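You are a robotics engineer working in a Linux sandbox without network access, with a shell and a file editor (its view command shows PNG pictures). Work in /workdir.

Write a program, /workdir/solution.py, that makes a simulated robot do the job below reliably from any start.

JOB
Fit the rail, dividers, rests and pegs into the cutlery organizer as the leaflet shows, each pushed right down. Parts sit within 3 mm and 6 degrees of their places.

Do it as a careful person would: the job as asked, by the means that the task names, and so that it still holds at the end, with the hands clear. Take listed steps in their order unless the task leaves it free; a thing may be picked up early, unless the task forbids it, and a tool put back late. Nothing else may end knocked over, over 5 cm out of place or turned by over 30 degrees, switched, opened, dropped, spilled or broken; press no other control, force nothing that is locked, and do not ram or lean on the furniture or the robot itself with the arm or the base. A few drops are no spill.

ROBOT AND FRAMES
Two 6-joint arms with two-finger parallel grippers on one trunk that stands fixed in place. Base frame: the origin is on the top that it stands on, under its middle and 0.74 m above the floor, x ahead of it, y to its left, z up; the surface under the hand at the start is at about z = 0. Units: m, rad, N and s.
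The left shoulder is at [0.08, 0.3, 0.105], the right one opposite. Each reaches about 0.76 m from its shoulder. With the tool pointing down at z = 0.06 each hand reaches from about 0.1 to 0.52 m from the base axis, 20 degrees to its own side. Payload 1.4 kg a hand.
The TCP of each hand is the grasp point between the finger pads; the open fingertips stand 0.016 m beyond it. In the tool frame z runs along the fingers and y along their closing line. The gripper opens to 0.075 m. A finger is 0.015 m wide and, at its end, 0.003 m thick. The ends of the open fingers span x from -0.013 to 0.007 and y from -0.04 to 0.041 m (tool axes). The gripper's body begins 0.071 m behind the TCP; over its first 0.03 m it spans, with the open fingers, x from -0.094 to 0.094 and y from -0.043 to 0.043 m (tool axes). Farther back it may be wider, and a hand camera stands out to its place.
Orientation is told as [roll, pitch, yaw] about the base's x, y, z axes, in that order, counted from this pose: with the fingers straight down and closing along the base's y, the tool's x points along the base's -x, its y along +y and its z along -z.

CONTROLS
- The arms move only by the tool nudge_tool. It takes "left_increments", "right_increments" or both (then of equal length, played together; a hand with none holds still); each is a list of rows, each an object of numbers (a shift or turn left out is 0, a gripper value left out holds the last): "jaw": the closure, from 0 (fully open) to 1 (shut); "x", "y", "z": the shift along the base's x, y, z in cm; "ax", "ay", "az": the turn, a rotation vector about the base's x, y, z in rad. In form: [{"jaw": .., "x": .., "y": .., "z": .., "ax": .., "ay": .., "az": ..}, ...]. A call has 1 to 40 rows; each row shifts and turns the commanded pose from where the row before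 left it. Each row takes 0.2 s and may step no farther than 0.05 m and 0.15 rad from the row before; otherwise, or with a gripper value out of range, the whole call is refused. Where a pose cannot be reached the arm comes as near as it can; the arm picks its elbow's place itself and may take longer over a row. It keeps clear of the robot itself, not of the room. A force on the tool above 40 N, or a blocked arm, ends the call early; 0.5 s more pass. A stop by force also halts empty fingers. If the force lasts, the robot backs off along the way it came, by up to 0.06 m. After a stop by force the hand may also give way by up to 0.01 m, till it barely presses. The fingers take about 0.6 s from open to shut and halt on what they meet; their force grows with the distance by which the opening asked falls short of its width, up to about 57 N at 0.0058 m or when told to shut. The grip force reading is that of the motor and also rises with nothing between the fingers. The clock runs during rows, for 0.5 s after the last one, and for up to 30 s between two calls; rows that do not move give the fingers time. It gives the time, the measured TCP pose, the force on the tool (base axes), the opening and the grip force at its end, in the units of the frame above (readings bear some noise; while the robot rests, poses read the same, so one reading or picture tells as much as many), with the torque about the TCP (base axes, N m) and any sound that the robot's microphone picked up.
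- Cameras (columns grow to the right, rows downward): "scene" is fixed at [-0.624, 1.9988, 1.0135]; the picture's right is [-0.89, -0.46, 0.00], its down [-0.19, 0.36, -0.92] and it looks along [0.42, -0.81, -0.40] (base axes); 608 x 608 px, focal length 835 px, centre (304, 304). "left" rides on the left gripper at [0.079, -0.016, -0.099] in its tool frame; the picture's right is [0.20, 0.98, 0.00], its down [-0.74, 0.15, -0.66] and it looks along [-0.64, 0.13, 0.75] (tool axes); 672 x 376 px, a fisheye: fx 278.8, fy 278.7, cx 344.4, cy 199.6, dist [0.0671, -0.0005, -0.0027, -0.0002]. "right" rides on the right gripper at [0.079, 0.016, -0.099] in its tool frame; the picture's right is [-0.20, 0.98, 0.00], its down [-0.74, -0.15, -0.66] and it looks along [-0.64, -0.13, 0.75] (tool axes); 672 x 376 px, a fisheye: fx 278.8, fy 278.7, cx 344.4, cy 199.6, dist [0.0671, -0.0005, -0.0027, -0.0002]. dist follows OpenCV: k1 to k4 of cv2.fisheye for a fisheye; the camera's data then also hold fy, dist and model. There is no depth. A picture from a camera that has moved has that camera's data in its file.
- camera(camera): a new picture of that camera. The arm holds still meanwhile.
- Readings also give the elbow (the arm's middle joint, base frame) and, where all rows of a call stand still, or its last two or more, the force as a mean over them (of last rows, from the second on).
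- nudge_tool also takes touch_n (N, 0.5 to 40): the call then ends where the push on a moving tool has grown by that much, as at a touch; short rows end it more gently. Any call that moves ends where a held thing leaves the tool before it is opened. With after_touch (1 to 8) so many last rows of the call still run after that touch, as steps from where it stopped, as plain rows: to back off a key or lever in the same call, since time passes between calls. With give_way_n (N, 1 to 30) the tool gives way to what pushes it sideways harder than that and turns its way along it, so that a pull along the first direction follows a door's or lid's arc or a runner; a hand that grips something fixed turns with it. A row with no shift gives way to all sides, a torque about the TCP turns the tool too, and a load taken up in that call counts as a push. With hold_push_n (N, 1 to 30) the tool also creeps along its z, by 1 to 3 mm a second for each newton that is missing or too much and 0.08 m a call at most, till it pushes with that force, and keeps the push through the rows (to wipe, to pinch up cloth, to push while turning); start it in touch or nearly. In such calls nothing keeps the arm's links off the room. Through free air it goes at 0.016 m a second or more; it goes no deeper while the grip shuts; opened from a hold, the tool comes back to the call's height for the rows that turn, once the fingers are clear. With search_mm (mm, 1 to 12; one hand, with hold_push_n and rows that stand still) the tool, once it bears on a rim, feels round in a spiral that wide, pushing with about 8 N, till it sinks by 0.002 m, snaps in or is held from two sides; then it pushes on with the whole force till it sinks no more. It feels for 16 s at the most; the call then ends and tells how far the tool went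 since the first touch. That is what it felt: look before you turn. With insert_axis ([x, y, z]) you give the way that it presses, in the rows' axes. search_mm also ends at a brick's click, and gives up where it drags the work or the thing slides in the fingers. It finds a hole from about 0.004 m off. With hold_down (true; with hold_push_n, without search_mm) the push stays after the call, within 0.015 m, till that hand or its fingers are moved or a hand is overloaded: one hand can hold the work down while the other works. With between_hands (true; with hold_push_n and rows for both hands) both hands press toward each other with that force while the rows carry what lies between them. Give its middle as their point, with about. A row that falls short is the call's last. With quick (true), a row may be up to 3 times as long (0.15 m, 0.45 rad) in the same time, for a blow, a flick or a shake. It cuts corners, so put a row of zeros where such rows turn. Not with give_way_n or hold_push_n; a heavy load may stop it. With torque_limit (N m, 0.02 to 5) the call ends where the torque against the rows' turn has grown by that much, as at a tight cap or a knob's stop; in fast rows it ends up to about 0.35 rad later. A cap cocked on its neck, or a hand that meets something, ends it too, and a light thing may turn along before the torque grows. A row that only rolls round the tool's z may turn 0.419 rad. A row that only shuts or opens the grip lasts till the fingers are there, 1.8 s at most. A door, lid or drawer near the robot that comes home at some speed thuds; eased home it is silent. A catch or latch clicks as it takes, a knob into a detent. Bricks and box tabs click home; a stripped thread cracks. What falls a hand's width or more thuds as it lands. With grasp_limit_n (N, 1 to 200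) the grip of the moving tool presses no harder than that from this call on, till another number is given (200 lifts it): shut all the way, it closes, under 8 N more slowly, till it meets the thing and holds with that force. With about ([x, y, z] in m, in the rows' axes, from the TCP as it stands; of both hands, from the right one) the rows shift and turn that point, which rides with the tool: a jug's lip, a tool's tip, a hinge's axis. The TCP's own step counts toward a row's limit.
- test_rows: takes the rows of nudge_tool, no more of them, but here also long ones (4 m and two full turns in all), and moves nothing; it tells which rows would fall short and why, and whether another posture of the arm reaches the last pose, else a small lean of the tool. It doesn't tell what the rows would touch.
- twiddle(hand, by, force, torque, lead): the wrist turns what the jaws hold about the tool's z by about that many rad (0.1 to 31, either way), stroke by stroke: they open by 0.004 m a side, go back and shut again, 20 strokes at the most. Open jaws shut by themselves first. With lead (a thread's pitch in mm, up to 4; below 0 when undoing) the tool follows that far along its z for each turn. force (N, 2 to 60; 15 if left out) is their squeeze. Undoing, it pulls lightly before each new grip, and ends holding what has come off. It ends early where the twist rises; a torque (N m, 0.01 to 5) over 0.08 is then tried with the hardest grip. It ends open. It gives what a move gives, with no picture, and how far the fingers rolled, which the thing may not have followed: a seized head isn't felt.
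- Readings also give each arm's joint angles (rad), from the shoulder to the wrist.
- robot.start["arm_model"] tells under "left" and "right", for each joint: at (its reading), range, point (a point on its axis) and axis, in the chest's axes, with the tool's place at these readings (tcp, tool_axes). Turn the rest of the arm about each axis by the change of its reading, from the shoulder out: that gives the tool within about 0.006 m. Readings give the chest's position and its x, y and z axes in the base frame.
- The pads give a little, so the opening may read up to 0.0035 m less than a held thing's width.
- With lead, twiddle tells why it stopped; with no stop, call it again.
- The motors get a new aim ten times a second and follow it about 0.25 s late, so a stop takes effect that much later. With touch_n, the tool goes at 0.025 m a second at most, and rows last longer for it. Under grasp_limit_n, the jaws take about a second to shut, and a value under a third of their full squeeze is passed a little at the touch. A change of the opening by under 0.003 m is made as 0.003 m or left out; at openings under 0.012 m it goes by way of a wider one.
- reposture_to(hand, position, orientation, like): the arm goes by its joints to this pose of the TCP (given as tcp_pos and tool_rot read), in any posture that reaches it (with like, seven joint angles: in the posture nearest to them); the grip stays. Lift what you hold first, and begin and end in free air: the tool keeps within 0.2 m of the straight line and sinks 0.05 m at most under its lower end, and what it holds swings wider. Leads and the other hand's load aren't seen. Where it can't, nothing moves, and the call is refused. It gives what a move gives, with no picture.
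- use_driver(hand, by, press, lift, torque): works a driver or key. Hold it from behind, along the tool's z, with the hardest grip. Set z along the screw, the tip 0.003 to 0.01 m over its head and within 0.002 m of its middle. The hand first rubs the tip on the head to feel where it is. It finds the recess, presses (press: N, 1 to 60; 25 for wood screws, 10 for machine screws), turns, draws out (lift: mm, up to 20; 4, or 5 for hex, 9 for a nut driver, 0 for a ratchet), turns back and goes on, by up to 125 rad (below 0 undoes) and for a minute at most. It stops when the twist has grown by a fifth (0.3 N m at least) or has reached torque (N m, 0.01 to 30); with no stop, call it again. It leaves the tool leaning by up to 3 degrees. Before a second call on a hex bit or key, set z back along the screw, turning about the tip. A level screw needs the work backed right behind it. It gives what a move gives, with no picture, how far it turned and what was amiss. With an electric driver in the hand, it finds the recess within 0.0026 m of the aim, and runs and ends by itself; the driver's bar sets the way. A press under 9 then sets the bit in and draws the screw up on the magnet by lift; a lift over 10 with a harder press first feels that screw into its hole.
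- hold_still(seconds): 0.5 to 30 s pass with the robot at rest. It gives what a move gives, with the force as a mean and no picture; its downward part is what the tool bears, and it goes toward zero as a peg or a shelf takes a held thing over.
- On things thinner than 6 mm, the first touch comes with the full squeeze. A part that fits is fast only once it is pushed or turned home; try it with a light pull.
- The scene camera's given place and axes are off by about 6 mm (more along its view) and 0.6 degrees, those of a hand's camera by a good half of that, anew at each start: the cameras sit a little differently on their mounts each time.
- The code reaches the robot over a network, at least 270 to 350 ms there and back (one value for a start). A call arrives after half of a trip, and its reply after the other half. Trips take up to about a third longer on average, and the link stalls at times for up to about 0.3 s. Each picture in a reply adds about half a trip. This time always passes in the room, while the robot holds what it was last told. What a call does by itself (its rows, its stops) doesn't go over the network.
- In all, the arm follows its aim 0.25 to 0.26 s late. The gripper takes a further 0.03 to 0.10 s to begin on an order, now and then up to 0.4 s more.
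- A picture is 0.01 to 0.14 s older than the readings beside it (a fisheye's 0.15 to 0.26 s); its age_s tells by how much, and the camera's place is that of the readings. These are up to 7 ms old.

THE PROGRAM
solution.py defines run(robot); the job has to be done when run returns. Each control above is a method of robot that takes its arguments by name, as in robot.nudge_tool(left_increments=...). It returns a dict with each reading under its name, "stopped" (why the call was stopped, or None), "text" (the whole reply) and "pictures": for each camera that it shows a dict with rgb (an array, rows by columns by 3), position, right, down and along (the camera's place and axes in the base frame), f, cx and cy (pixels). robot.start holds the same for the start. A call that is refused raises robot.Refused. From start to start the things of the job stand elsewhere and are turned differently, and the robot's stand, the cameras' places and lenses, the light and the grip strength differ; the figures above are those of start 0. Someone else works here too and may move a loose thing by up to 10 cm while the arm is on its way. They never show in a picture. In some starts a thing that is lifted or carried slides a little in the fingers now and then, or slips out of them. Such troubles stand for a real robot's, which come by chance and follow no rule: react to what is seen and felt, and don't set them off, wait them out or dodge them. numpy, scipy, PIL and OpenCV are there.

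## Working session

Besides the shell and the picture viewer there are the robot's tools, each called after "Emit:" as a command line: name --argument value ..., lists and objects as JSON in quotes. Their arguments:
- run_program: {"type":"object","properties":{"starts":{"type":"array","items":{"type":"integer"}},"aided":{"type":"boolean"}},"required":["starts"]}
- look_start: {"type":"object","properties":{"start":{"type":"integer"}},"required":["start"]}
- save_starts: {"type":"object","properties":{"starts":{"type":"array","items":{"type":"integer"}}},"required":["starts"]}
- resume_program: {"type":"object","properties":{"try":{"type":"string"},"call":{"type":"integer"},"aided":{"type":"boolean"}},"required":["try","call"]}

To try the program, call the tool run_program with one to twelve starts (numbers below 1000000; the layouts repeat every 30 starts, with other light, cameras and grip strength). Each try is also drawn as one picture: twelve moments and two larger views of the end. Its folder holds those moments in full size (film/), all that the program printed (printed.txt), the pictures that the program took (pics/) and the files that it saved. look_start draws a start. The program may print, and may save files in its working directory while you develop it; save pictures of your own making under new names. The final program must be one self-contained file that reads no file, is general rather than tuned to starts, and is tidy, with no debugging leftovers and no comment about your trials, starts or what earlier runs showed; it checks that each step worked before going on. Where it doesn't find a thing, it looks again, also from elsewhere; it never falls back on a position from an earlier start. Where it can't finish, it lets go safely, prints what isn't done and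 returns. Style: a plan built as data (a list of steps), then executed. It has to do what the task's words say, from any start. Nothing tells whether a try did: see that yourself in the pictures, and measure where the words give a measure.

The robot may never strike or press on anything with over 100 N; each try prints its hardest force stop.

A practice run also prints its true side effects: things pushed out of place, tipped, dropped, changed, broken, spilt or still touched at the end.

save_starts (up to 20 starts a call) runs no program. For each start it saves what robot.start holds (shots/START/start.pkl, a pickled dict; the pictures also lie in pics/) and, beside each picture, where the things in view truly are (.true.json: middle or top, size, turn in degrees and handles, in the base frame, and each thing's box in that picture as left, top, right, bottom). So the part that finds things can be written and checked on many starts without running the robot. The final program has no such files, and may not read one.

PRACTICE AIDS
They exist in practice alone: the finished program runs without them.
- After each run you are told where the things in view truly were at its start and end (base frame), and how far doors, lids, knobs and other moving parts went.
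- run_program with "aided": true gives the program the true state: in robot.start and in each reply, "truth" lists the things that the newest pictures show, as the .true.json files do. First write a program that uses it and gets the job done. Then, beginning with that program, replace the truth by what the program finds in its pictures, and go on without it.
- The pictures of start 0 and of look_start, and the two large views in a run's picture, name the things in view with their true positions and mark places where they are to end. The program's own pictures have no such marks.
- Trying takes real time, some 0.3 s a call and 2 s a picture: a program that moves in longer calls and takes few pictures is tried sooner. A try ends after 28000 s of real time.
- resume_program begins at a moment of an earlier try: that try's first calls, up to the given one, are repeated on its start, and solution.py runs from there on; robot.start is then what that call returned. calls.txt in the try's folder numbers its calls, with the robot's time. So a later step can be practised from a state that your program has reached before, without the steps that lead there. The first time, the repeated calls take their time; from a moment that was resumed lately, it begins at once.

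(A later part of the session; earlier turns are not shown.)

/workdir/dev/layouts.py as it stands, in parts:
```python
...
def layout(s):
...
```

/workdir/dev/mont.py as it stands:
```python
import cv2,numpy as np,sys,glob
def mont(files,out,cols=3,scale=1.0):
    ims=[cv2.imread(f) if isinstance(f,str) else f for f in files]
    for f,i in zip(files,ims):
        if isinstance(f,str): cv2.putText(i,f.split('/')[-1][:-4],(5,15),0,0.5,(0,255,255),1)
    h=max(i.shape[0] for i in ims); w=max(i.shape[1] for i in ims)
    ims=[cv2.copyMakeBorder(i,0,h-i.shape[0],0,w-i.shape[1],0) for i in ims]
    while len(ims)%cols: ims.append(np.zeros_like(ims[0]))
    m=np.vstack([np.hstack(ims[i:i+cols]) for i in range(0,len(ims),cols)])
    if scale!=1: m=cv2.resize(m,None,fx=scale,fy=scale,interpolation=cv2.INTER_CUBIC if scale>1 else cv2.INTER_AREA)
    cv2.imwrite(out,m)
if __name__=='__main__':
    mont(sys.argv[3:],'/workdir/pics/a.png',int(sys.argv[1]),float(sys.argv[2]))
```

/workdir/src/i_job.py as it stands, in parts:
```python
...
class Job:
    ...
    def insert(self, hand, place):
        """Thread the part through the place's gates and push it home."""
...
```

```bash
cd /workdir; cat src/h_plan.py
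```

```text
# ---------------------------------------------------------------- grips and places

PLAY = 7 * MM
CLEAR = 40 * MM
LEG_COST = 6.0

Grip = collections.namedtuple("Grip", "tool width cost")

# One carry of a part. `places` are its seat, its origin and the stopovers, `to_go` the cost left from each.
Leg = collections.namedtuple("Leg", "cost part hand grip places to_go")
SEAT, ORIGIN = 0, 1


def tool_at(x, z, yaw, tilt):
    """A tool pose in a part's frame: the TCP at x, z (mm), the wrist tilted toward the camera's side."""
    return flat(x * MM, 0, yaw, z * MM) @ turn(y=-tilt) @ DOWN


def tilt_cost(tilt):
    return ((tilt - 0.2) / 0.4) ** 2


def plate_grips(length, notches):
    """Grips on a plate's faces; the camera should have an end or a notch in view, to tell if the plate slides."""
    def cost(x, ahead):
        marked = any(15 < (mark - x) * ahead < 70 for mark in (-length / 2, *notches, length / 2))
        return (x / 80) ** 2 + 5 * (not marked)

    reach = length / 2 - 22
    return [Grip(tool_at(x, 35, yaw, tilt), 6 * MM, cost(x, -math.cos(yaw)) + tilt_cost(tilt))
            for x in np.linspace(-reach, reach, 1 + 2 * max(2, round(reach / 14)))
            if all(abs(x - notch) > 16 for notch in notches)
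            for yaw in (0, math.pi) for tilt in (-0.3, -0.1, 0.05, 0.2, 0.35, 0.5, 0.62)]


def end_grip(z, tilt):
    """A grip on a rest's two ends, from above or from its side; one halfway between stands a lying rest up."""
    return Grip(shift(0, -10 * MM * np.clip(tilt / 0.7, -1, 1)) @ tool_at(0, z, math.pi / 2, tilt), 45.6 * MM, 2)


TILTS = np.arange(-27, 28) * 0.075
GRIPS = {
    RAIL: plate_grips(368, SLOTS),
    LONG_DIVIDER: plate_grips(248, ()),
    SHORT_DIVIDER: plate_grips(73, ()),
    PEG: [Grip(tool_at(0, 52, 0, tilt), 17.8 * MM, min(tilt_cost(tilt), 4)) for tilt in TILTS],
    REST: [Grip(tool_at(x, z, 0, tilt), 17.8 * MM, tilt_cost(tilt) + (x / 12) ** 2 + (z - 23) / 8)
           for x in (-12, -6, 0, 6, 12) for z in (23, 27) for tilt in np.arange(-4, 8) * 0.1]
    + [end_grip(z, tilt) for z in (12, 18, 24) for tilt in TILTS],
}


class Place:
    """A pose for a part of this shape, in a fixture or on the table.

    `gates` are the heights above it at which the part must pass a narrow spot on its way down,
    and `rise` is the height at which it is free.
    """

    def __init__(self, shape, fixture, local):
        self.shape, self.fixture, self.local = shape, fixture, local
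        in_tray, pinned = fixture is not None and fixture.shape is TRAY, shape.tone == "walnut"
        self.rise = (RIM - FLOOR + 6 + PIN * pinned) * MM if in_tray else CLEAR
        if fixture is None:
            self.gates = []
        elif pinned:
            self.gates = [PIN * MM]
        elif in_tray:
            self.gates = [44 * MM] if shape is RAIL else [44 * MM, 22 * MM]
        else:
            self.gates = [15 * MM]

    @property
    def frame(self):
        return self.local if self.fixture is None else self.fixture.frame @ self.local


class Planner:
    """Chooses the hand and the grip for a part, and stopovers where no single grip will do."""

    def __init__(self, bench):
        self.bench, self.room = bench, bench.room
        self.failures = []

    def efforts(self, hand, part, places, grips):
        """How hard each grip is at each place and each of the part's turns; infinite where it can't be done."""
        tools = np.array([place.frame for place in places])[:, None, None] @ part.shape.turns @ np.array([[grip.tool] for grip in grips])
        widths, rises = np.array([grip.width for grip in grips]), np.array([place.rise for place in places])
        result = np.full(tools.shape[:3], np.inf)
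        index = np.argwhere((tools[..., 2, 2] < -0.4) & (abs(tools[..., 2, 1]) < 0.2))
        for chunk in np.array_split(index, 1 + len(index) // 300):
            low = tools[tuple(chunk.T)]
            joints = hand.solve(np.array([low, low + np.multiply.outer(rises[chunk[:, 0]], shift(z=1) - shift())]))
            slack = hand.slack(joints).min(0)
            good = slack > 0.025
            if good.any():
                gap = self.room.gap(hand, joints[0, good], widths[chunk[good, 1]] + 2 * PLAY, skip=[part])
                cost = (0.1 / slack[good]) ** 2 + (7 * MM / (abs(gap) + 2 * MM)) ** 2 + (low[good, 2, 1] / 0.1) ** 2
                result[tuple(chunk[good].T)] = np.where(gap > 0.8 * MM, cost, np.inf)
        return result

    def table(self, part, places, wanted):
        """Efforts at the best turn, by place, hand and grip; grips that aren't wanted are left infinite."""
        grips = GRIPS[part.shape]
        result = np.full((len(places), *wanted.shape), np.inf)
        for k, hand in enumerate(self.room.hands):
            if wanted[k].any() and places:
                result[:, k, wanted[k]] = self.efforts(hand, part, places, list(itertools.compress(grips, wanted[k]))).min(2)
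        return result + [grip.cost / 2 for grip in grips]

    def stopovers(self, part):
        """Free holes for a part with a pin; free spots on the table for one that can stay as it lies or stands."""
        places, shape = [], part.shape
        if shape.tone == "walnut":
            yaws = np.arange(0, 180, 22.5 if shape is REST else 180) * DEG
            places += [Place(shape, self.bench.board, flat(x, y, yaw, z)) for x, y, _, z in BOARD.holes for yaw in yaws]
        if shape.tone == "wood" or part.frame[2, 2] < 0.5:
            attitude = min(ATTITUDES[shape], key=lambda attitude: norm(attitude[2, :3] - part.frame[2, :3]))
            spots = itertools.product((0.11, 0.16, 0.23, 0.3, 0.37), np.arange(-0.56, 0.57, 0.07), np.arange(0, 360, 45) * DEG)
            places += [Place(shape, None, flat(x, self.bench.middle + y, yaw) @ attitude) for x, y, yaw in spots]
        free = []
        for place in places:
            balls = np.hstack([carry(place.frame, shape.balls[:, :3]), shape.balls[:, 3:]])
            gap = self.room.ball_gaps(balls, self.room.solids([part, place.fixture])).min()
            if gap > (8 if place.fixture else 18) * MM and (abs(balls[:, 1] - self.bench.middle) < TABLE_REACH).all():
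                free.append(place)
        return free

    @staticmethod
    def tolls(part, places):
        return np.array([2 * norm(place.frame[:2, 3] - part.frame[:2, 3]) + (place.fixture is None) for place in places])

    def first_leg(self, part, seat, stages):
        """The first leg of the cheapest way to the seat with up to so many legs; its cost is infinite if there is none."""
        grips, places = GRIPS[part.shape], [seat, Place(part.shape, part.parent, part.own)]
        wanted = np.ones((len(self.room.hands), len(grips)), bool)
        efforts = self.table(part, places, wanted)
        for failed in self.failures:
            if failed.part is part:
                likeness = [math.exp(-norm(twist(inverse(failed.grip.tool) @ grip.tool) * (5, 5, 5, 50, 50, 50))) for grip in grips]
                efforts[ORIGIN, self.room.hands.index(failed.hand)] += 3 * np.array(likeness)
        if stages > 1:
            places += self.stopovers(part)
            wanted = wanted if stages > 2 else np.isfinite(efforts).any(0)
            efforts = np.concatenate([efforts, self.table(part, places[2:], wanted)])
        to_go = np.where(np.arange(len(places)) == SEAT, 0, np.inf)
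        for _ in range(stages):
            costs = efforts + (efforts + to_go[:, None, None]).min(0) + LEG_COST
            to_go = np.minimum(to_go, costs.min((1, 2)) + self.tolls(part, places))
        side, number = np.unravel_index(costs[ORIGIN].argmin(), costs[ORIGIN].shape)
        hand, grip = self.room.hands[side], grips[number]
        best_turn = part.shape.turns[self.efforts(hand, part, [places[ORIGIN]], [grip]).argmin()]
        return Leg(to_go[ORIGIN], part, hand, grip._replace(tool=best_turn @ grip.tool), places, to_go)

    def plan(self, parts, seat):
        """The first leg for whichever of these parts is easiest to bring to the seat."""
        for stages in (1, 2, 3):
            best = min((self.first_leg(part, seat, stages) for part in parts), key=lambda leg: leg.cost)
            if best.cost < (stages + 1) * LEG_COST + 3 * stages - 1:
                break
        if not np.isfinite(best.cost):
            raise Trouble(f"no grip brings a {parts[0].name} to its place")
        return best

    def destination(self, leg):
        """Where to take the part as it now lies in the hand: the number of the leg's place, and the place."""
        part, grip = leg.part, leg.grip._replace(tool=inverse(leg.part.own))
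        costs = self.efforts(leg.hand, part, leg.places, [grip])[:, 0] + leg.to_go[:, None]
        places = leg.places
        if costs.min() > leg.cost + 4 * LEG_COST:
            spare = self.stopovers(part)
            extra = self.efforts(leg.hand, part, spare, [grip])[:, 0] + self.tolls(part, spare)[:, None]
            places, costs = places + spare, np.vstack([costs, extra + leg.cost + 4 * LEG_COST])
        if not np.isfinite(costs.min()):
            raise Trouble(f"the {part.name} can't be set down as it is held")
        number, best_turn = np.unravel_index(costs.argmin(), costs.shape)
        return number, Place(part.shape, places[number].fixture, places[number].local @ part.shape.turns[best_turn])
```

```bash
cd /workdir; cat src/i_job.py
```

```text
# ---------------------------------------------------------------- the job

Step = collections.namedtuple("Step", "name shape x y yaw")

# The leaflet's steps: what goes where in the organizer (mm, degrees).
PLAN = ([Step("cross rail", RAIL, 0, RAIL_Y, 0)]
        + [Step(f"long divider {k}", LONG_DIVIDER, x, 0, 90) for k, x in enumerate(SLOTS[:3], 1)]
        + [Step(f"short divider {k}", SHORT_DIVIDER, x, RAIL_Y + 25.5, 90) for k, x in enumerate(SLOTS[3:], 1)]
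        + [Step(f"rest {k}", REST, x, y, 0) for k, (x, y) in enumerate(REST_HOLES, 1)]
        + [Step(f"peg {k}", PEG, *GRID[hole], 0)
           for k, hole in enumerate(((0, 1), (0, 2), (1, 0), (1, 3), (2, 0), (2, 3)), 1)])

MOVES_PER_STEP = 30
RESISTANCE = 7.0
STRIDE = 3 * MM


def ends_of(shape):
    """The two ends of a part's lower edge; for a round part, the middle of its foot twice."""
    reach = shape.high[0] * (len(shape.turns) < 3)
    return np.array([(-reach, 0, 0), (reach, 0, 0)])


def misfit(part, frame):
    """The offsets of the part's ends from where they'd be at this pose, along the base's axes."""
    return carry(part.frame, ends_of(part.shape)) - carry(frame, ends_of(part.shape))


class Job:
    """Carries out the plan, part by part. `leg` is the carry under way, `lost` what has to be looked for."""

    def __init__(self, robot):
        self.bench = Bench(robot)
        self.room, self.planner = self.bench.room, Planner(self.bench)
        self.fitted, self.lost, self.leg = {}, [], None

    # Small moves near the work.

    def line(self, hand, poses, pace):
        """Move the tool through these true poses, making up for how far the arm lags behind its aim."""
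        path = hand.solve(np.array(poses))
        if hand.slack(path).min() < 0:
            raise Trouble(f"the {hand.name} arm is at the end of its reach")
        hand.play(list(path + 0.85 * (hand.aim - hand.joints)), pace=pace, pause=2)

    def glide(self, hand, goal):
        """Move straight up or down to a pose, after the short way sideways."""
        start = hand.tool.frame[2, 3] - goal[2, 3]
        self.line(hand, [shift(z=z) @ goal for z in np.linspace(start, 0, 2 + int(abs(start) / 0.008))[1:]], 0.22)

    def settle(self, hand, goal, tolerance):
        """Glide to a pose and correct by the readings, till the load or the tool is this near or meets something."""
        points = carry(hand.load.own, ends_of(hand.load.shape)) if hand.load else np.zeros((1, 3))
        for _ in range(5):
            self.glide(hand, goal)
            offsets = (carry(hand.tool.frame, points) - carry(goal, points)) * (1, 1, 0.5)
            if np.linalg.norm(offsets, axis=1).max() < tolerance or norm(hand.force) > RESISTANCE:
                return

    def rise(self, hand, height):
        """Move the aim straight to this height over the tool, or as far as the arm can."""
        aim = hand.true_pose(hand.aim)
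        way = hand.tool.frame[2, 3] + height - aim[2, 3]
        path = hand.solve(np.array([shift(z=z) for z in np.linspace(0, way, 2 + int(abs(way) / 0.008))[1:]]) @ aim)
        hand.play(list(itertools.takewhile(lambda joints: hand.slack(joints) > 0, path)), pace=0.3, pause=1)

    def arrive(self, hand, goal, heights, jaw=None):
        """Travel to the greatest of these heights above a tool pose that the arm reaches with ease."""
        options = hand.solve(np.array([shift(z=height) for height in heights]) @ goal)
        self.room.travel(hand, options[np.flatnonzero(hand.slack(options) > 0.04).max(initial=0)], jaw)

    # Picking up.

    def hover(self, leg):
        """Bring the open fingers over the part, by sight, and give the tool's pose for the grip."""
        part, hand, bench = leg.part, leg.hand, self.bench
        self.arrive(hand, part.frame @ leg.grip.tool, CLEAR + np.arange(4) * 4 * MM, leg.grip.width + 2 * PLAY)
        for _ in range(4):
            view = bench.picture(hand)
            bench.see_ground(view, part.parent)
            loose = spread((0, 0, 4), (4, 4, 0), level(part.frame))
            if not bench.see(view, part, loose, least=0.3 if part.parent else 0.45):
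                raise Lost(part)
            goal = part.frame @ leg.grip.tool
            if norm((goal - hand.tool.frame)[:2, 3]) < 6 * MM:
                return goal
            self.glide(hand, shift(z=CLEAR) @ goal)
        raise Trouble(f"the hand doesn't come to rest over the {part.name}")

    def pick(self, leg):
        part, hand, grip, fixture = leg.part, leg.hand, leg.grip, leg.part.parent
        goal = self.hover(leg)
        self.settle(hand, goal, 1 * MM)
        if hand.tool.frame[2, 3] > goal[2, 3] + 5 * MM:
            raise Trouble(f"the fingers don't get round the {part.name}")
        hand.play(jaw=0)
        if not -4 * MM < hand.opening - grip.width < 2 * MM:
            hand.play(jaw=grip.width + 2 * PLAY)
            raise Lost(part)
        view = self.bench.picture(hand)
        if fixture:
            self.bench.see(view, fixture)
        offset = twist(inverse(hand.tool.frame) @ part.frame @ grip.tool) * (0, 1, 0, 1, 0, 1)
        doubt = spread((0.3, 0.5, 0.25), (0.7, 0.25, 0.7), grip.tool) * (1 if fixture else 4)
        part.put(hand.tool, untwist(offset) @ inverse(grip.tool), doubt)
        hand.load, self.leg = part, leg
        self.see_load(view)
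        self.rise(hand, leg.places[ORIGIN].rise)
        self.see_load(self.bench.picture(hand))
        slid = twist(part.own @ grip.tool)
        if norm(slid[3:]) > 10 * MM or norm(slid[:3]) > 15 * DEG:
            leg.to_go[:] += 2 * LEG_COST * (np.arange(len(leg.places)) != ORIGIN)

    def check_load(self, hand):
        """Make sure that the fingers still hold their part."""
        if hand.load and hand.opening < self.leg.grip.width - 4.5 * MM:
            part, hand.load, self.leg = hand.load, None, None
            part.put(None, part.frame, SNUG)
            raise Lost(part)

    def see_load(self, view):
        """Measure how the part lies in the fingers, between which it may have slid or swivelled."""
        self.check_load(view.hand)
        pads = inverse(view.hand.load.own)
        upsets = spread((0, 2, 0), (1.5, 0, 1.5), pads), spread((0, 8, 0), (5, 0, 8), pads)
        return self.bench.see(view, view.hand.load, *upsets, least=0.35)

    # Setting down.

    def watch(self, hand, place):
        """Take a picture of the part over its place, and give its offsets from there."""
        view = self.bench.picture(hand)
        self.bench.see_ground(view, place.fixture)
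        self.see_load(view)
        return misfit(hand.load, place.frame)

    def aim(self, hand, place, height):
        """Bring the part to this height above its place, and line it up by sight."""
        for _ in range(5):
            offsets = self.watch(hand, place)
            aside, low = np.linalg.norm(offsets[:, :2], axis=1).max(), offsets[:, 2].min()
            goal = shift(z=max(height, low) if aside > 8 * MM else height) @ place.frame @ inverse(hand.load.own)
            away = max(aside, 0.4 * abs(offsets[:, 2] - height).max())
            if away > 0.8 * MM:
                self.settle(hand, goal, 0.8 * MM)
            if away < (2.5 if place.fixture else 6) * MM:
                return

    def thread(self, hand, place, gate, shake):
        """Lower the part past a narrow spot, shaking it a little so that it finds its way in; tells whether it did."""
        part, beats = hand.load, np.arange(round(14 + 10 * shake))
        swell = shake * MM * np.minimum(1, np.minimum(beats + 1, beats[::-1]) / 4)
        waves = swell[:, None] * np.sin(np.outer(beats, (0.83, 1.27, 0.47)) + self.bench.random.uniform(0, 2 * math.pi, 3))
        heights = gate + np.linspace(2.5, -2.5, len(beats)) * MM
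        lever = 2 * max(part.shape.high[0], 0.1)
        poses = [place.frame @ flat(x, y, sway / lever, z) for (x, y, sway), z in zip(waves, heights)]
        self.line(hand, np.array(poses) @ inverse(part.own), 0.3)
        self.sink(hand, place, gate - 13 * MM)
        if misfit(part, place.frame)[:, 2].min() > gate - 7 * MM:
            return False
        return place.shape.tone == "walnut" or self.watch(hand, place)[:, 2].max() < gate - 6 * MM

    def sink(self, hand, place, height):
        """Lower the part to this height, or till it bears on something, in strides that keep the push gentle."""
        for _ in range(20):
            if misfit(hand.load, place.frame)[:, 2].min() < height + STRIDE / 2 or hand.force[2] > RESISTANCE:
                return
            self.rise(hand, -STRIDE)

    def insert(self, hand, place):
        """Thread the part through the place's gates and push it home."""
        gates, jams = list(place.gates), 0
        self.aim(hand, place, (gates or [4 * MM])[0] + 4 * MM)
        while gates:
            self.sink(hand, place, gates[0] + 4 * MM)
            if self.thread(hand, place, gates[0], min(1.0 + 0.4 * jams, 2.5)):
                del gates[0]
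                continue
            jams += 1
            if jams == 8:
                raise Trouble(f"the {hand.load.name} won't go in")
            gates = gates if jams % 3 else list(place.gates)
            self.rise(hand, (gates[0] + 5 * MM if jams % 3 else place.rise) - misfit(hand.load, place.frame)[:, 2].min())
            self.aim(hand, place, gates[0] + 4 * MM)
        self.sink(hand, place, -12 * MM)
        for _ in range(4):
            if hand.force[2] > RESISTANCE / 2:
                self.rise(hand, 0.3 * MM)
        if self.watch(hand, place)[:, 2].max() > (2.5 if place.fixture else 6) * MM:
            raise Trouble(f"the {hand.load.name} won't go right down")

    def release(self, hand, place):
        """Let go of the part, and check that it stays."""
        part, width = hand.load, self.leg.grip.width
        held = part.frame
        hand.play(jaw=width + 2 * PLAY)
        hand.load = self.leg = None
        if place.fixture:
            part.put(place.fixture, place.local, PLAY_IN_SEAT[part.shape])
        else:
            rest = flat(*held[:2, 3], yaw_of(held @ inverse(place.local))) @ shift(*-place.local[:2, 3]) @ place.local
            part.put(None, rest, spread((0.2, 0.2, 1.5), (1.5, 1.5, 0.2), level(rest)))
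        self.rise(hand, CLEAR)
        view = self.bench.picture(hand)
        self.bench.see_ground(view, place.fixture, strict=False)
        if not self.bench.see(view, part, least=0.35):
            raise Lost(part)

    def put(self, leg):
        """Take the held part to the best place that is left for it; tells whether that was its seat."""
        hand = leg.hand
        number, place = self.planner.destination(leg)
        leg.to_go[number:number + 1] += 0.7 * LEG_COST
        self.arrive(hand, place.frame @ inverse(leg.part.own), place.rise + np.arange(7) * 4 * MM)
        self.insert(hand, place)
        self.release(hand, place)
        return number == SEAT

    # The steps.

    def back_off(self):
        """Lift the hands out of whatever they are close to."""
        for hand in self.bench.hands:
            for _ in range(3):
                if self.room.gap(hand, hand.joints, hand.opening, hand.load_balls(), [hand.load]) < 6 * MM:
                    self.rise(hand, CLEAR / 2)

    def seat(self, step):
        return Place(step.shape, self.bench.tray, flat(step.x * MM, step.y * MM, step.yaw * DEG, FLOOR * MM))

    def fit(self, step):
        """Bring a part to the step's seat, dealing with whatever goes wrong on the way."""
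        spare = [thing for thing in self.bench.things if thing.shape is step.shape and thing not in self.fitted.values()]
        leg = trouble = None
        for _ in range(MOVES_PER_STEP):
            try:
                for hand in self.bench.hands:
                    self.check_load(hand)
                if trouble:
                    self.back_off()
                trouble = None
                if self.lost:
                    self.bench.find(self.lost[-1], leg.places[:2] if leg else [])
                    self.lost.pop()
                elif not self.leg:
                    leg = self.planner.plan(spare, self.seat(step))
                    self.pick(leg)
                elif self.put(leg):
                    self.fitted[step] = leg.part
                    return
            except Trouble as error:
                trouble = error
                self.planner.failures += [leg] if leg else []
                if isinstance(error, Lost) and error.thing not in self.lost:
                    self.lost.append(error.thing)
        raise trouble or Trouble("it takes too many moves")

    def do(self, plan):
        self.bench.survey()
        for step in plan:
            self.fit(step)
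        for hand in self.bench.hands:
            self.room.travel(hand, hand.home)


def run(robot):
    Job(robot).do(PLAN)
```

```bash
cd /workdir; cat dev/trace.py dev/p1.py dev/layouts.py dev/show.py dev/mk.sh dev/ed.py; ls runs | tail -20
```

```text
# ---- development trace (not part of the final program)
import pickle, time, traceback
np.set_printoptions(precision=1,suppress=True,linewidth=200)
LOG=[]; MOVES=[]; STATE=dict(bench=None,calls=0,t=0,truth=None)
def say(*a): print('[%d t%.0f p%d]'%(STATE['calls'],STATE['t'],len(LOG)-1),*a,flush=True)
class Spy:
    def __init__(s,r): s.r=r; s.start=r.start; s.Refused=r.Refused; STATE['truth']=r.start.get('truth')
    def __getattr__(s,n):
        f=getattr(s.r,n)
        def g(**k):
            STATE['calls']+=1; o=f(**k); STATE['t']=o.get('time',STATE['t']); STATE['truth']=o.get('truth',STATE['truth'])
            if o.get('stopped') or 'sound' in o.get('text',''): say('STOP/SOUND',o.get('stopped'),[l for l in o['text'].split('\n') if not l.startswith(('left_','right_','chest','time'))][:4])
            return o
        return g
def snap(b,h): return dict(mount=h.camera.own,cam=h.camera.frame,things=[(t.name,t.frame) for t in b.things])
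_picture=Bench.picture
def picture(s,h,reply=None):
    v=_picture(s,h,reply); STATE['bench']=s
    LOG.append(dict(hand=h.name,jpg=cv2.imencode('.png',v.rgb.astype(np.uint8))[1],data=dict(f=v.focal[0],fy=v.focal[1],cx=v.centre[0],cy=v.centre[1],dist=v.dist,position=v.given[:3,3],right=v.given[:3,0],down=v.given[:3,1],along=v.given[:3,2]),opening=h.opening,joints=h.joints,truth=STATE['truth'],fits=[],call=STATE['calls'],load=s.things.index(h.load) if h.load else None,**snap(s,h)))
    v.entry=LOG[-1]; return v
Bench.picture=picture
_fit=Bench.fit
def fit(s,v,t,upset=0):
    f=_fit(s,v,t,upset); f.view=v; f.guess=s.belief.relation(v.hand.camera,t)[0]
    v.entry['fits'].append(dict(thing=s.things.index(t),guess=f.guess,frame=f.frame,doubt=f.news[1],support=f.support,count=f.count,cost=f.cost,wide=np.ndim(upset)>0,parents=[s.things.index(u.parent) if u.parent in s.things else None for u in s.things],**snap(s,v.hand))); return f
Bench.fit=fit
_accept=Bench.accept
def accept(s,t,f,least):
    ok=_accept(s,t,f,least); d=twist(inverse(f.guess)@f.frame)
    say('   fit %s %.2f n%d c%.0f'%(t.name,f.support,f.count,f.cost),np.r_[d[3:]*1000,np.degrees(d[:3])],'WIDE' if np.ndim(f.upset) else '','' if ok else 'REJECT')
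    f.view.entry.update(snap(s,f.view.hand)); return ok
Bench.accept=accept
_play=Hand.play
def play(s,path=(),**k):
    before=s.joints
    try: _play(s,path,**k)
    finally: MOVES.append(dict(hand=s.name,before=before,path=np.array(path),aim=s.aim,joints=s.joints,force=s.force,opening=s.opening,call=STATE['calls'],load=s.load.name if s.load else None))
Hand.play=play
def traced(cls,name,fmt=lambda *a,**k:''):
    f=getattr(cls,name)
    def g(s,*a,**k):
        say(name,fmt(*a,**k))
        try: return f(s,*a,**k)
        except Trouble as e: say('TROUBLE in',name,e); raise
    setattr(cls,name,g)
traced(Bench,'find_fixture',lambda t,h:'%s %s'%(t.name,h[:2,3]*1000)); traced(Bench,'find_part',lambda t,n:'%s %s'%(t.name,n*1000)); traced(Bench,'examine',lambda t,n:n*1000)
_fp=Bench.footprint
def fp(s,v,t):
    r=_fp(s,v,t); say('   footprint %s %.2f'%(t.name,r[0]),r[1][:2,3]*1000,'%.0f'%(yaw_of(r[1])/DEG)); return r
Bench.footprint=fp
def off(h,place): return (misfit(h.load,place.frame)@place.frame[:3,:3]*1000).ravel()
traced(Job,'fit',lambda st:'=========== '+st.name)
traced(Job,'pick',lambda l:'%s %s cost %.1f at %s tool %s tilt %.2f'%(l.part.name,l.hand.name,l.cost,l.part.frame[:3,3]*1000,l.grip.tool[:3,3]*1000,math.acos(-l.grip.tool[2,2])))
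traced(Job,'insert',lambda h,p:'%s %s'%(p.fixture.name if p.fixture else None,p.frame[:3,3]*1000))
def after(cls,name,fmt):
    f=getattr(cls,name)
    def g(s,*a,**k):
        r=f(s,*a,**k); say(name,fmt(s,r,*a,**k)); return r
    setattr(cls,name,g)
after(Job,'watch',lambda s,r,h,p:'%s F%s w%.1f'%(off(h,p),h.force,h.opening*1000))
after(Job,'thread',lambda s,r,h,p,g,k:'gate %.0f shake %.1f read %s F%s %s'%(g*1000,k,off(h,p),h.force,'ok' if r else 'JAM'))
after(Job,'sink',lambda s,r,h,p,g:'read %s F%s'%(off(h,p),h.force))
after(Job,'pick',lambda s,r,l:'done, slid %s w%.1f'%(twist(l.part.own@l.grip.tool)*[57,57,57,1000,1000,1000],l.hand.opening*1000))
after(Planner,'destination',lambda s,r,l:'%d %s %s'%(r[0],r[1].fixture.name if r[1].fixture else None,r[1].frame[:3,3]*1000))
traced(Job,'put'); traced(Bench,'find',lambda t,p:t.name); traced(Job,'back_off'); traced(Planner,'plan')
_back=Job.back_off
def back(s):
    STATE['troubles']=STATE.get('troubles',0)+1
    if STATE['troubles']>LIMIT: raise RuntimeError('development limit')
    _back(s)
Job.back_off=back; LIMIT=8
def dump():
    pickle.dump(LOG,open('log.pkl','wb')); pickle.dump(MOVES,open('moves.pkl','wb'))
    for t in STATE['bench'].things: print('END',t.name,(carry(t.frame,(t.shape.low+t.shape.high)/2)*1000),'yaw %.1f tilt %.1f'%(yaw_of(t.frame)/DEG,math.acos(min(1,t.frame[2,2]))/DEG))
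    print('cpu %.0f'%time.process_time(),'pictures',len(LOG),'calls',STATE['calls'],'t',STATE['t'])
_run=run
def run(robot):
    try: _run(Spy(robot))
    except Exception: traceback.print_exc(); print(traceback.format_exc())
    finally: dump()
from lib import *
def setup(s):
    class R: start=pickle.load(open(f'/workdir/shots/{s}/start.pkl','rb'))
    job=Job(R); b=job.bench
    T={}
    for f in glob.glob(f'/workdir/shots/{s}/pics/*.true.json'):
        j=json.load(open(f))
        for t in (j if isinstance(j,list) else j['things']): T[t['name'],tuple(t['centre'])]=t
    return job,list(T.values())
if __name__=='__main__': print(setup(0)[1][:2])
import json,glob,pickle,numpy as np
def layout(s):
    T=[]
    for f in glob.glob(f'/workdir/shots/{s}/pics/*.true.json'):
        for t in json.load(open(f))['things']:
            if not any(u['name']==t['name'] and u['centre']==t['centre'] for u in T): T.append(t)
    by=lambda n:[t for t in T if t['name']==n]
    if by('cross rail'): c=by('cross rail')[0]['centre']; x0,y0=c[0]-0.055,c[1]-0.38
    else: c=by('long divider')[0]['centre']; x0=c[0]; y0=None
    return dict(x0=x0,y0=y0,tray=by('cutlery organizer')[0],rests=by('cutlery rest'),other=[t for t in T if t['name'] not in('cross rail','long divider','short divider','dish peg','cutlery rest','cutlery organizer')])
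if __name__=='__main__':
  for s in range(30):
    L=layout(s); t=L['tray']; a=np.radians(t['yaw']); far=t['centre'][0]+0.191*abs(np.cos(a))+0.131*abs(np.sin(a))
    print(s,'%.3f %.2f'%(L['x0'],L['y0']),t['centre'][:2],t['yaw'],'far %.3f'%far,[(o['name'][:7],o['centre'][:2],o['yaw']) for o in L['other']],'|',[(*r['centre'],r['yaw'],r['tilt']) for r in L['rests']])
from lib import *
SH={'organizer':TRAY,'rack':RACK,'board':BOARD,'rail':RAIL,'long divider':LONG_DIVIDER,'short divider':SHORT_DIVIDER,'peg':PEG,'rest':REST}
def rundir(run): return '/workdir/runs/%s_start%s'%tuple(run.split('_'))
def load(run,f='log'): return pickle.load(open(rundir(run)+f'/{f}.pkl','rb'))
def pic(e):
    d=dict(e['data'],rgb=cv2.imdecode(e['jpg'],1)); p=Picture(d); p.cover_gripper(e['mount'],e['opening']); return p
class N: pass
def view(e,cam=None):
    h=N(); h.camera=N(); h.camera.own=e['mount']; h.camera.frame=e['cam'] if cam is None else cam; h.opening=e['opening']
    return View(h,dict(e['data'],rgb=cv2.imdecode(e['jpg'],1)))
def draw(L,i,k=1.3,crop=None,lines=True):
    e=L[i]; p=pic(e); C=inverse(e['cam'])
    al=[(SH[n],C@f) for n,f in e['things'] if f[2,3]>-0.5]
    return overlay(p,[(s,f,(0,255,0) if j<3 else(0,0,255),C[:3,2],al[:j]+al[j+1:]) for j,(s,f) in enumerate(al)] if lines else [],k=k,crop=crop,label=str(i))
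def model_of(f):
    T=f['things']; k=f['thing']; return [(SH[T[k][0]],I4)]+[(SH[n],inverse(T[k][1])@g) for (n,g),p in zip(T,f['parents']) if p==k]
def screens_of(f):
    T=f['things']; k=f['thing']; C=inverse(f['cam']); return [(SH[n],C@g) for j,((n,g),p) in enumerate(zip(T,f['parents'])) if j!=k and p!=k]
def backing(e,f,k=1.0,crop=None,label=''):
    p=pic(e); C=inverse(f['cam']); c=Contour(p,model_of(f),f['frame'],C[:3,2],screens_of(f),900)
    im=overlay(p,[],k=k)
    if len(c.places)>=12:
        px,nr,_=c.at(f['frame']); off,cl=p.find_edges(px,nr,c.signed,c.layer,1.2); s=np.minimum(2*cl,1)*np.exp(-0.5*(off/0.6)**2)
        for (u,v),q,sg in zip((px+0.5)*k-0.5,s,c.signed): cv2.circle(im,(int(round(u)),int(round(v))),1,(0,255,0) if q>0.5 else (0,0,255) if sg else (255,0,255),-1)
    if crop: x0,y0,x1,y1=[int(v*k) for v in crop]; im=im[y0:y1,x0:x1].copy()
    cv2.putText(im,'%s %.2f n%d'%(label,f['support'],f['count']),(5,15),0,0.5,(0,255,255),1); return im
if __name__=='__main__':
    L=load(sys.argv[1]); print(len(L))
    k=float(sys.argv[2]); crop=eval(os.environ.get('CROP','None'))
    one=lambda i: backing(L[int(i.split(':')[0])],L[int(i.split(':')[0])]['fits'][int(i.split(':')[1])],k,crop,i) if ':' in i else draw(L,int(i.rstrip('r')),k,crop,not i.endswith('r'))
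    mont([one(i) for i in sys.argv[3:]],'/workdir/pics/a.png',int(os.environ.get('COLS',2)))
#!/bin/bash
# usage: dev/mk.sh [experiment.py]
cd /workdir; cat src/*.py $1 > solution.py; python3 -m py_compile solution.py && wc -l solution.py
def sub(f,a,b,n=1):
    f='/workdir/'+f; s=open(f).read(); assert a in s,(f,a); open(f,'w').write(s.replace(a,b,n))
def span(f,a,b,new):
    f='/workdir/'+f; s=open(f).read(); i=s.index(a); j=s.index(b,i+1) if b else len(s); open(f,'w').write(s[:i]+new+s[j:])
003_start2
004_start0
005_start26
005_start9
006_start26
007_start26
008_start26
009_start12
010_start1
010_start12
011_start9
012_start9
```

View /workdir/start0/pics/000_scene.png

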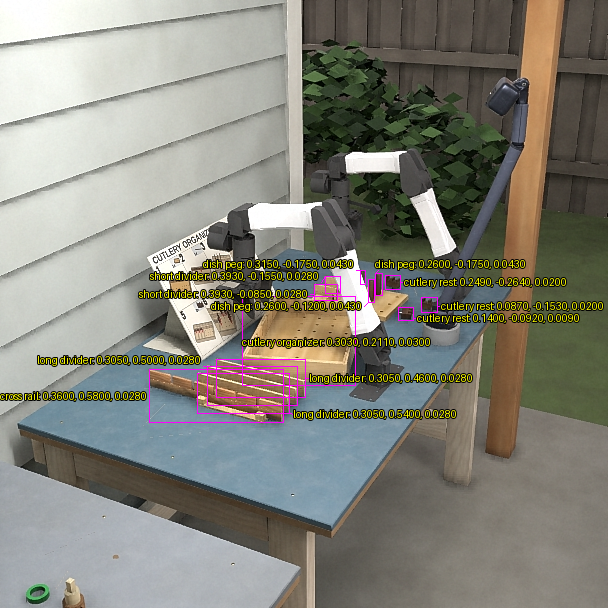

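```bash
cd /workdir; dev/mk.sh dev/trace.py; python3 -c "
import sys; sys.path.insert(0,'dev')
from layouts import *
L=layout(0); print(L['tray'],L['rests'][0])
"; cat dev/lib.py | head -30
```

```text
1749 solution.py
{'name': 'cutlery organizer', 'centre': [0.303, 0.211, 0.03], 'size': [0.382, 0.262, 0.059], 'yaw': -73.0, 'tilt': 0, 'foot_top_z': [0.0, 0.059], 'box': [242, 296, 355, 385]} {'name': 'cutlery rest', 'centre': [0.14, -0.092, 0.009], 'size': [0.046, 0.018, 0.04], 'yaw': -75.0, 'tilt': 90, 'foot_top_z': [0.0, 0.018], 'box': [398, 307, 413, 320]}
import sys,glob,pickle,json,time,os
import numpy as np,cv2
np.set_printoptions(precision=3,suppress=True,linewidth=170)
for _f in sorted(glob.glob('/workdir/src/*.py')): exec(compile(open(_f).read(),_f,'exec'))
sys.path.insert(0,'/workdir/dev')
from mont import mont
def loadpic(f):
    j=json.load(open(f[:-4]+'.json')); j['rgb']=cv2.imread(f)[...,::-1]; return Picture(j)
def overlay(pic,items,k=1.5,gamma=0.75,crop=None,label=None):
    im=(255*(pic.rgb[...,::-1]/255.)**gamma).astype(np.uint8); im=np.ascontiguousarray(im)
    cs,_=cv2.findContours(pic.blind,cv2.RETR_LIST,cv2.CHAIN_APPROX_NONE); cv2.drawContours(im,cs,-1,(160,80,0),1)
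    im=cv2.resize(im,None,fx=k,fy=k,interpolation=cv2.INTER_CUBIC)
    for it in items:
        shape,frame,col=it[:3]; up=it[3] if len(it)>3 else frame[:3,2]; scr=it[4] if len(it)>4 else ()
        c=Contour(pic,shape if isinstance(shape,list) else [(shape,np.eye(4))],frame,up,scr,700)
        for (u,v),sg in zip((pic.project(carry(frame,c.places))+0.5)*k-0.5,c.signed):
            cv2.circle(im,(int(round(u)),int(round(v))),1 if k>=2 else 0,col,-1)
            if k<2: im[int(round(v)):int(round(v))+2,int(round(u))]=col
    if crop: x0,y0,x1,y1=[int(v*k) for v in crop]; im=im[y0:y1,x0:x1].copy()
    if label: cv2.putText(im,label,(5,15),0,0.5,(0,255,255),1)
    return im
def ortho(pic,frame,org,ex,ey,xr,yr,res=0.4,grid=10,gamma=0.75):
    """rectify on a plane of the object frame (mm)"""
    xs=np.arange(xr[0],xr[1],res); ys=np.arange(yr[1],yr[0],-res)
    X,Y=np.meshgrid(xs,ys); P=(np.array(org)+X[...,None]*np.array(ex)+Y[...,None]*np.array(ey))*MM
    m=pic.project(carry(frame,P)).astype(np.float32)
    im=cv2.remap(np.ascontiguousarray((255*(pic.rgb[...,::-1]/255.)**gamma).astype(np.uint8)),m[...,0],m[...,1],cv2.INTER_CUBIC)
    for x in np.arange(np.ceil(xr[0]/grid),xr[1]/grid)*grid:
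        u=int(round((x-xr[0])/res))
        if round(x/grid)%2==0: cv2.putText(im,'%d'%round(x),(u-12,12),0,0.35,(0,255,255))
```

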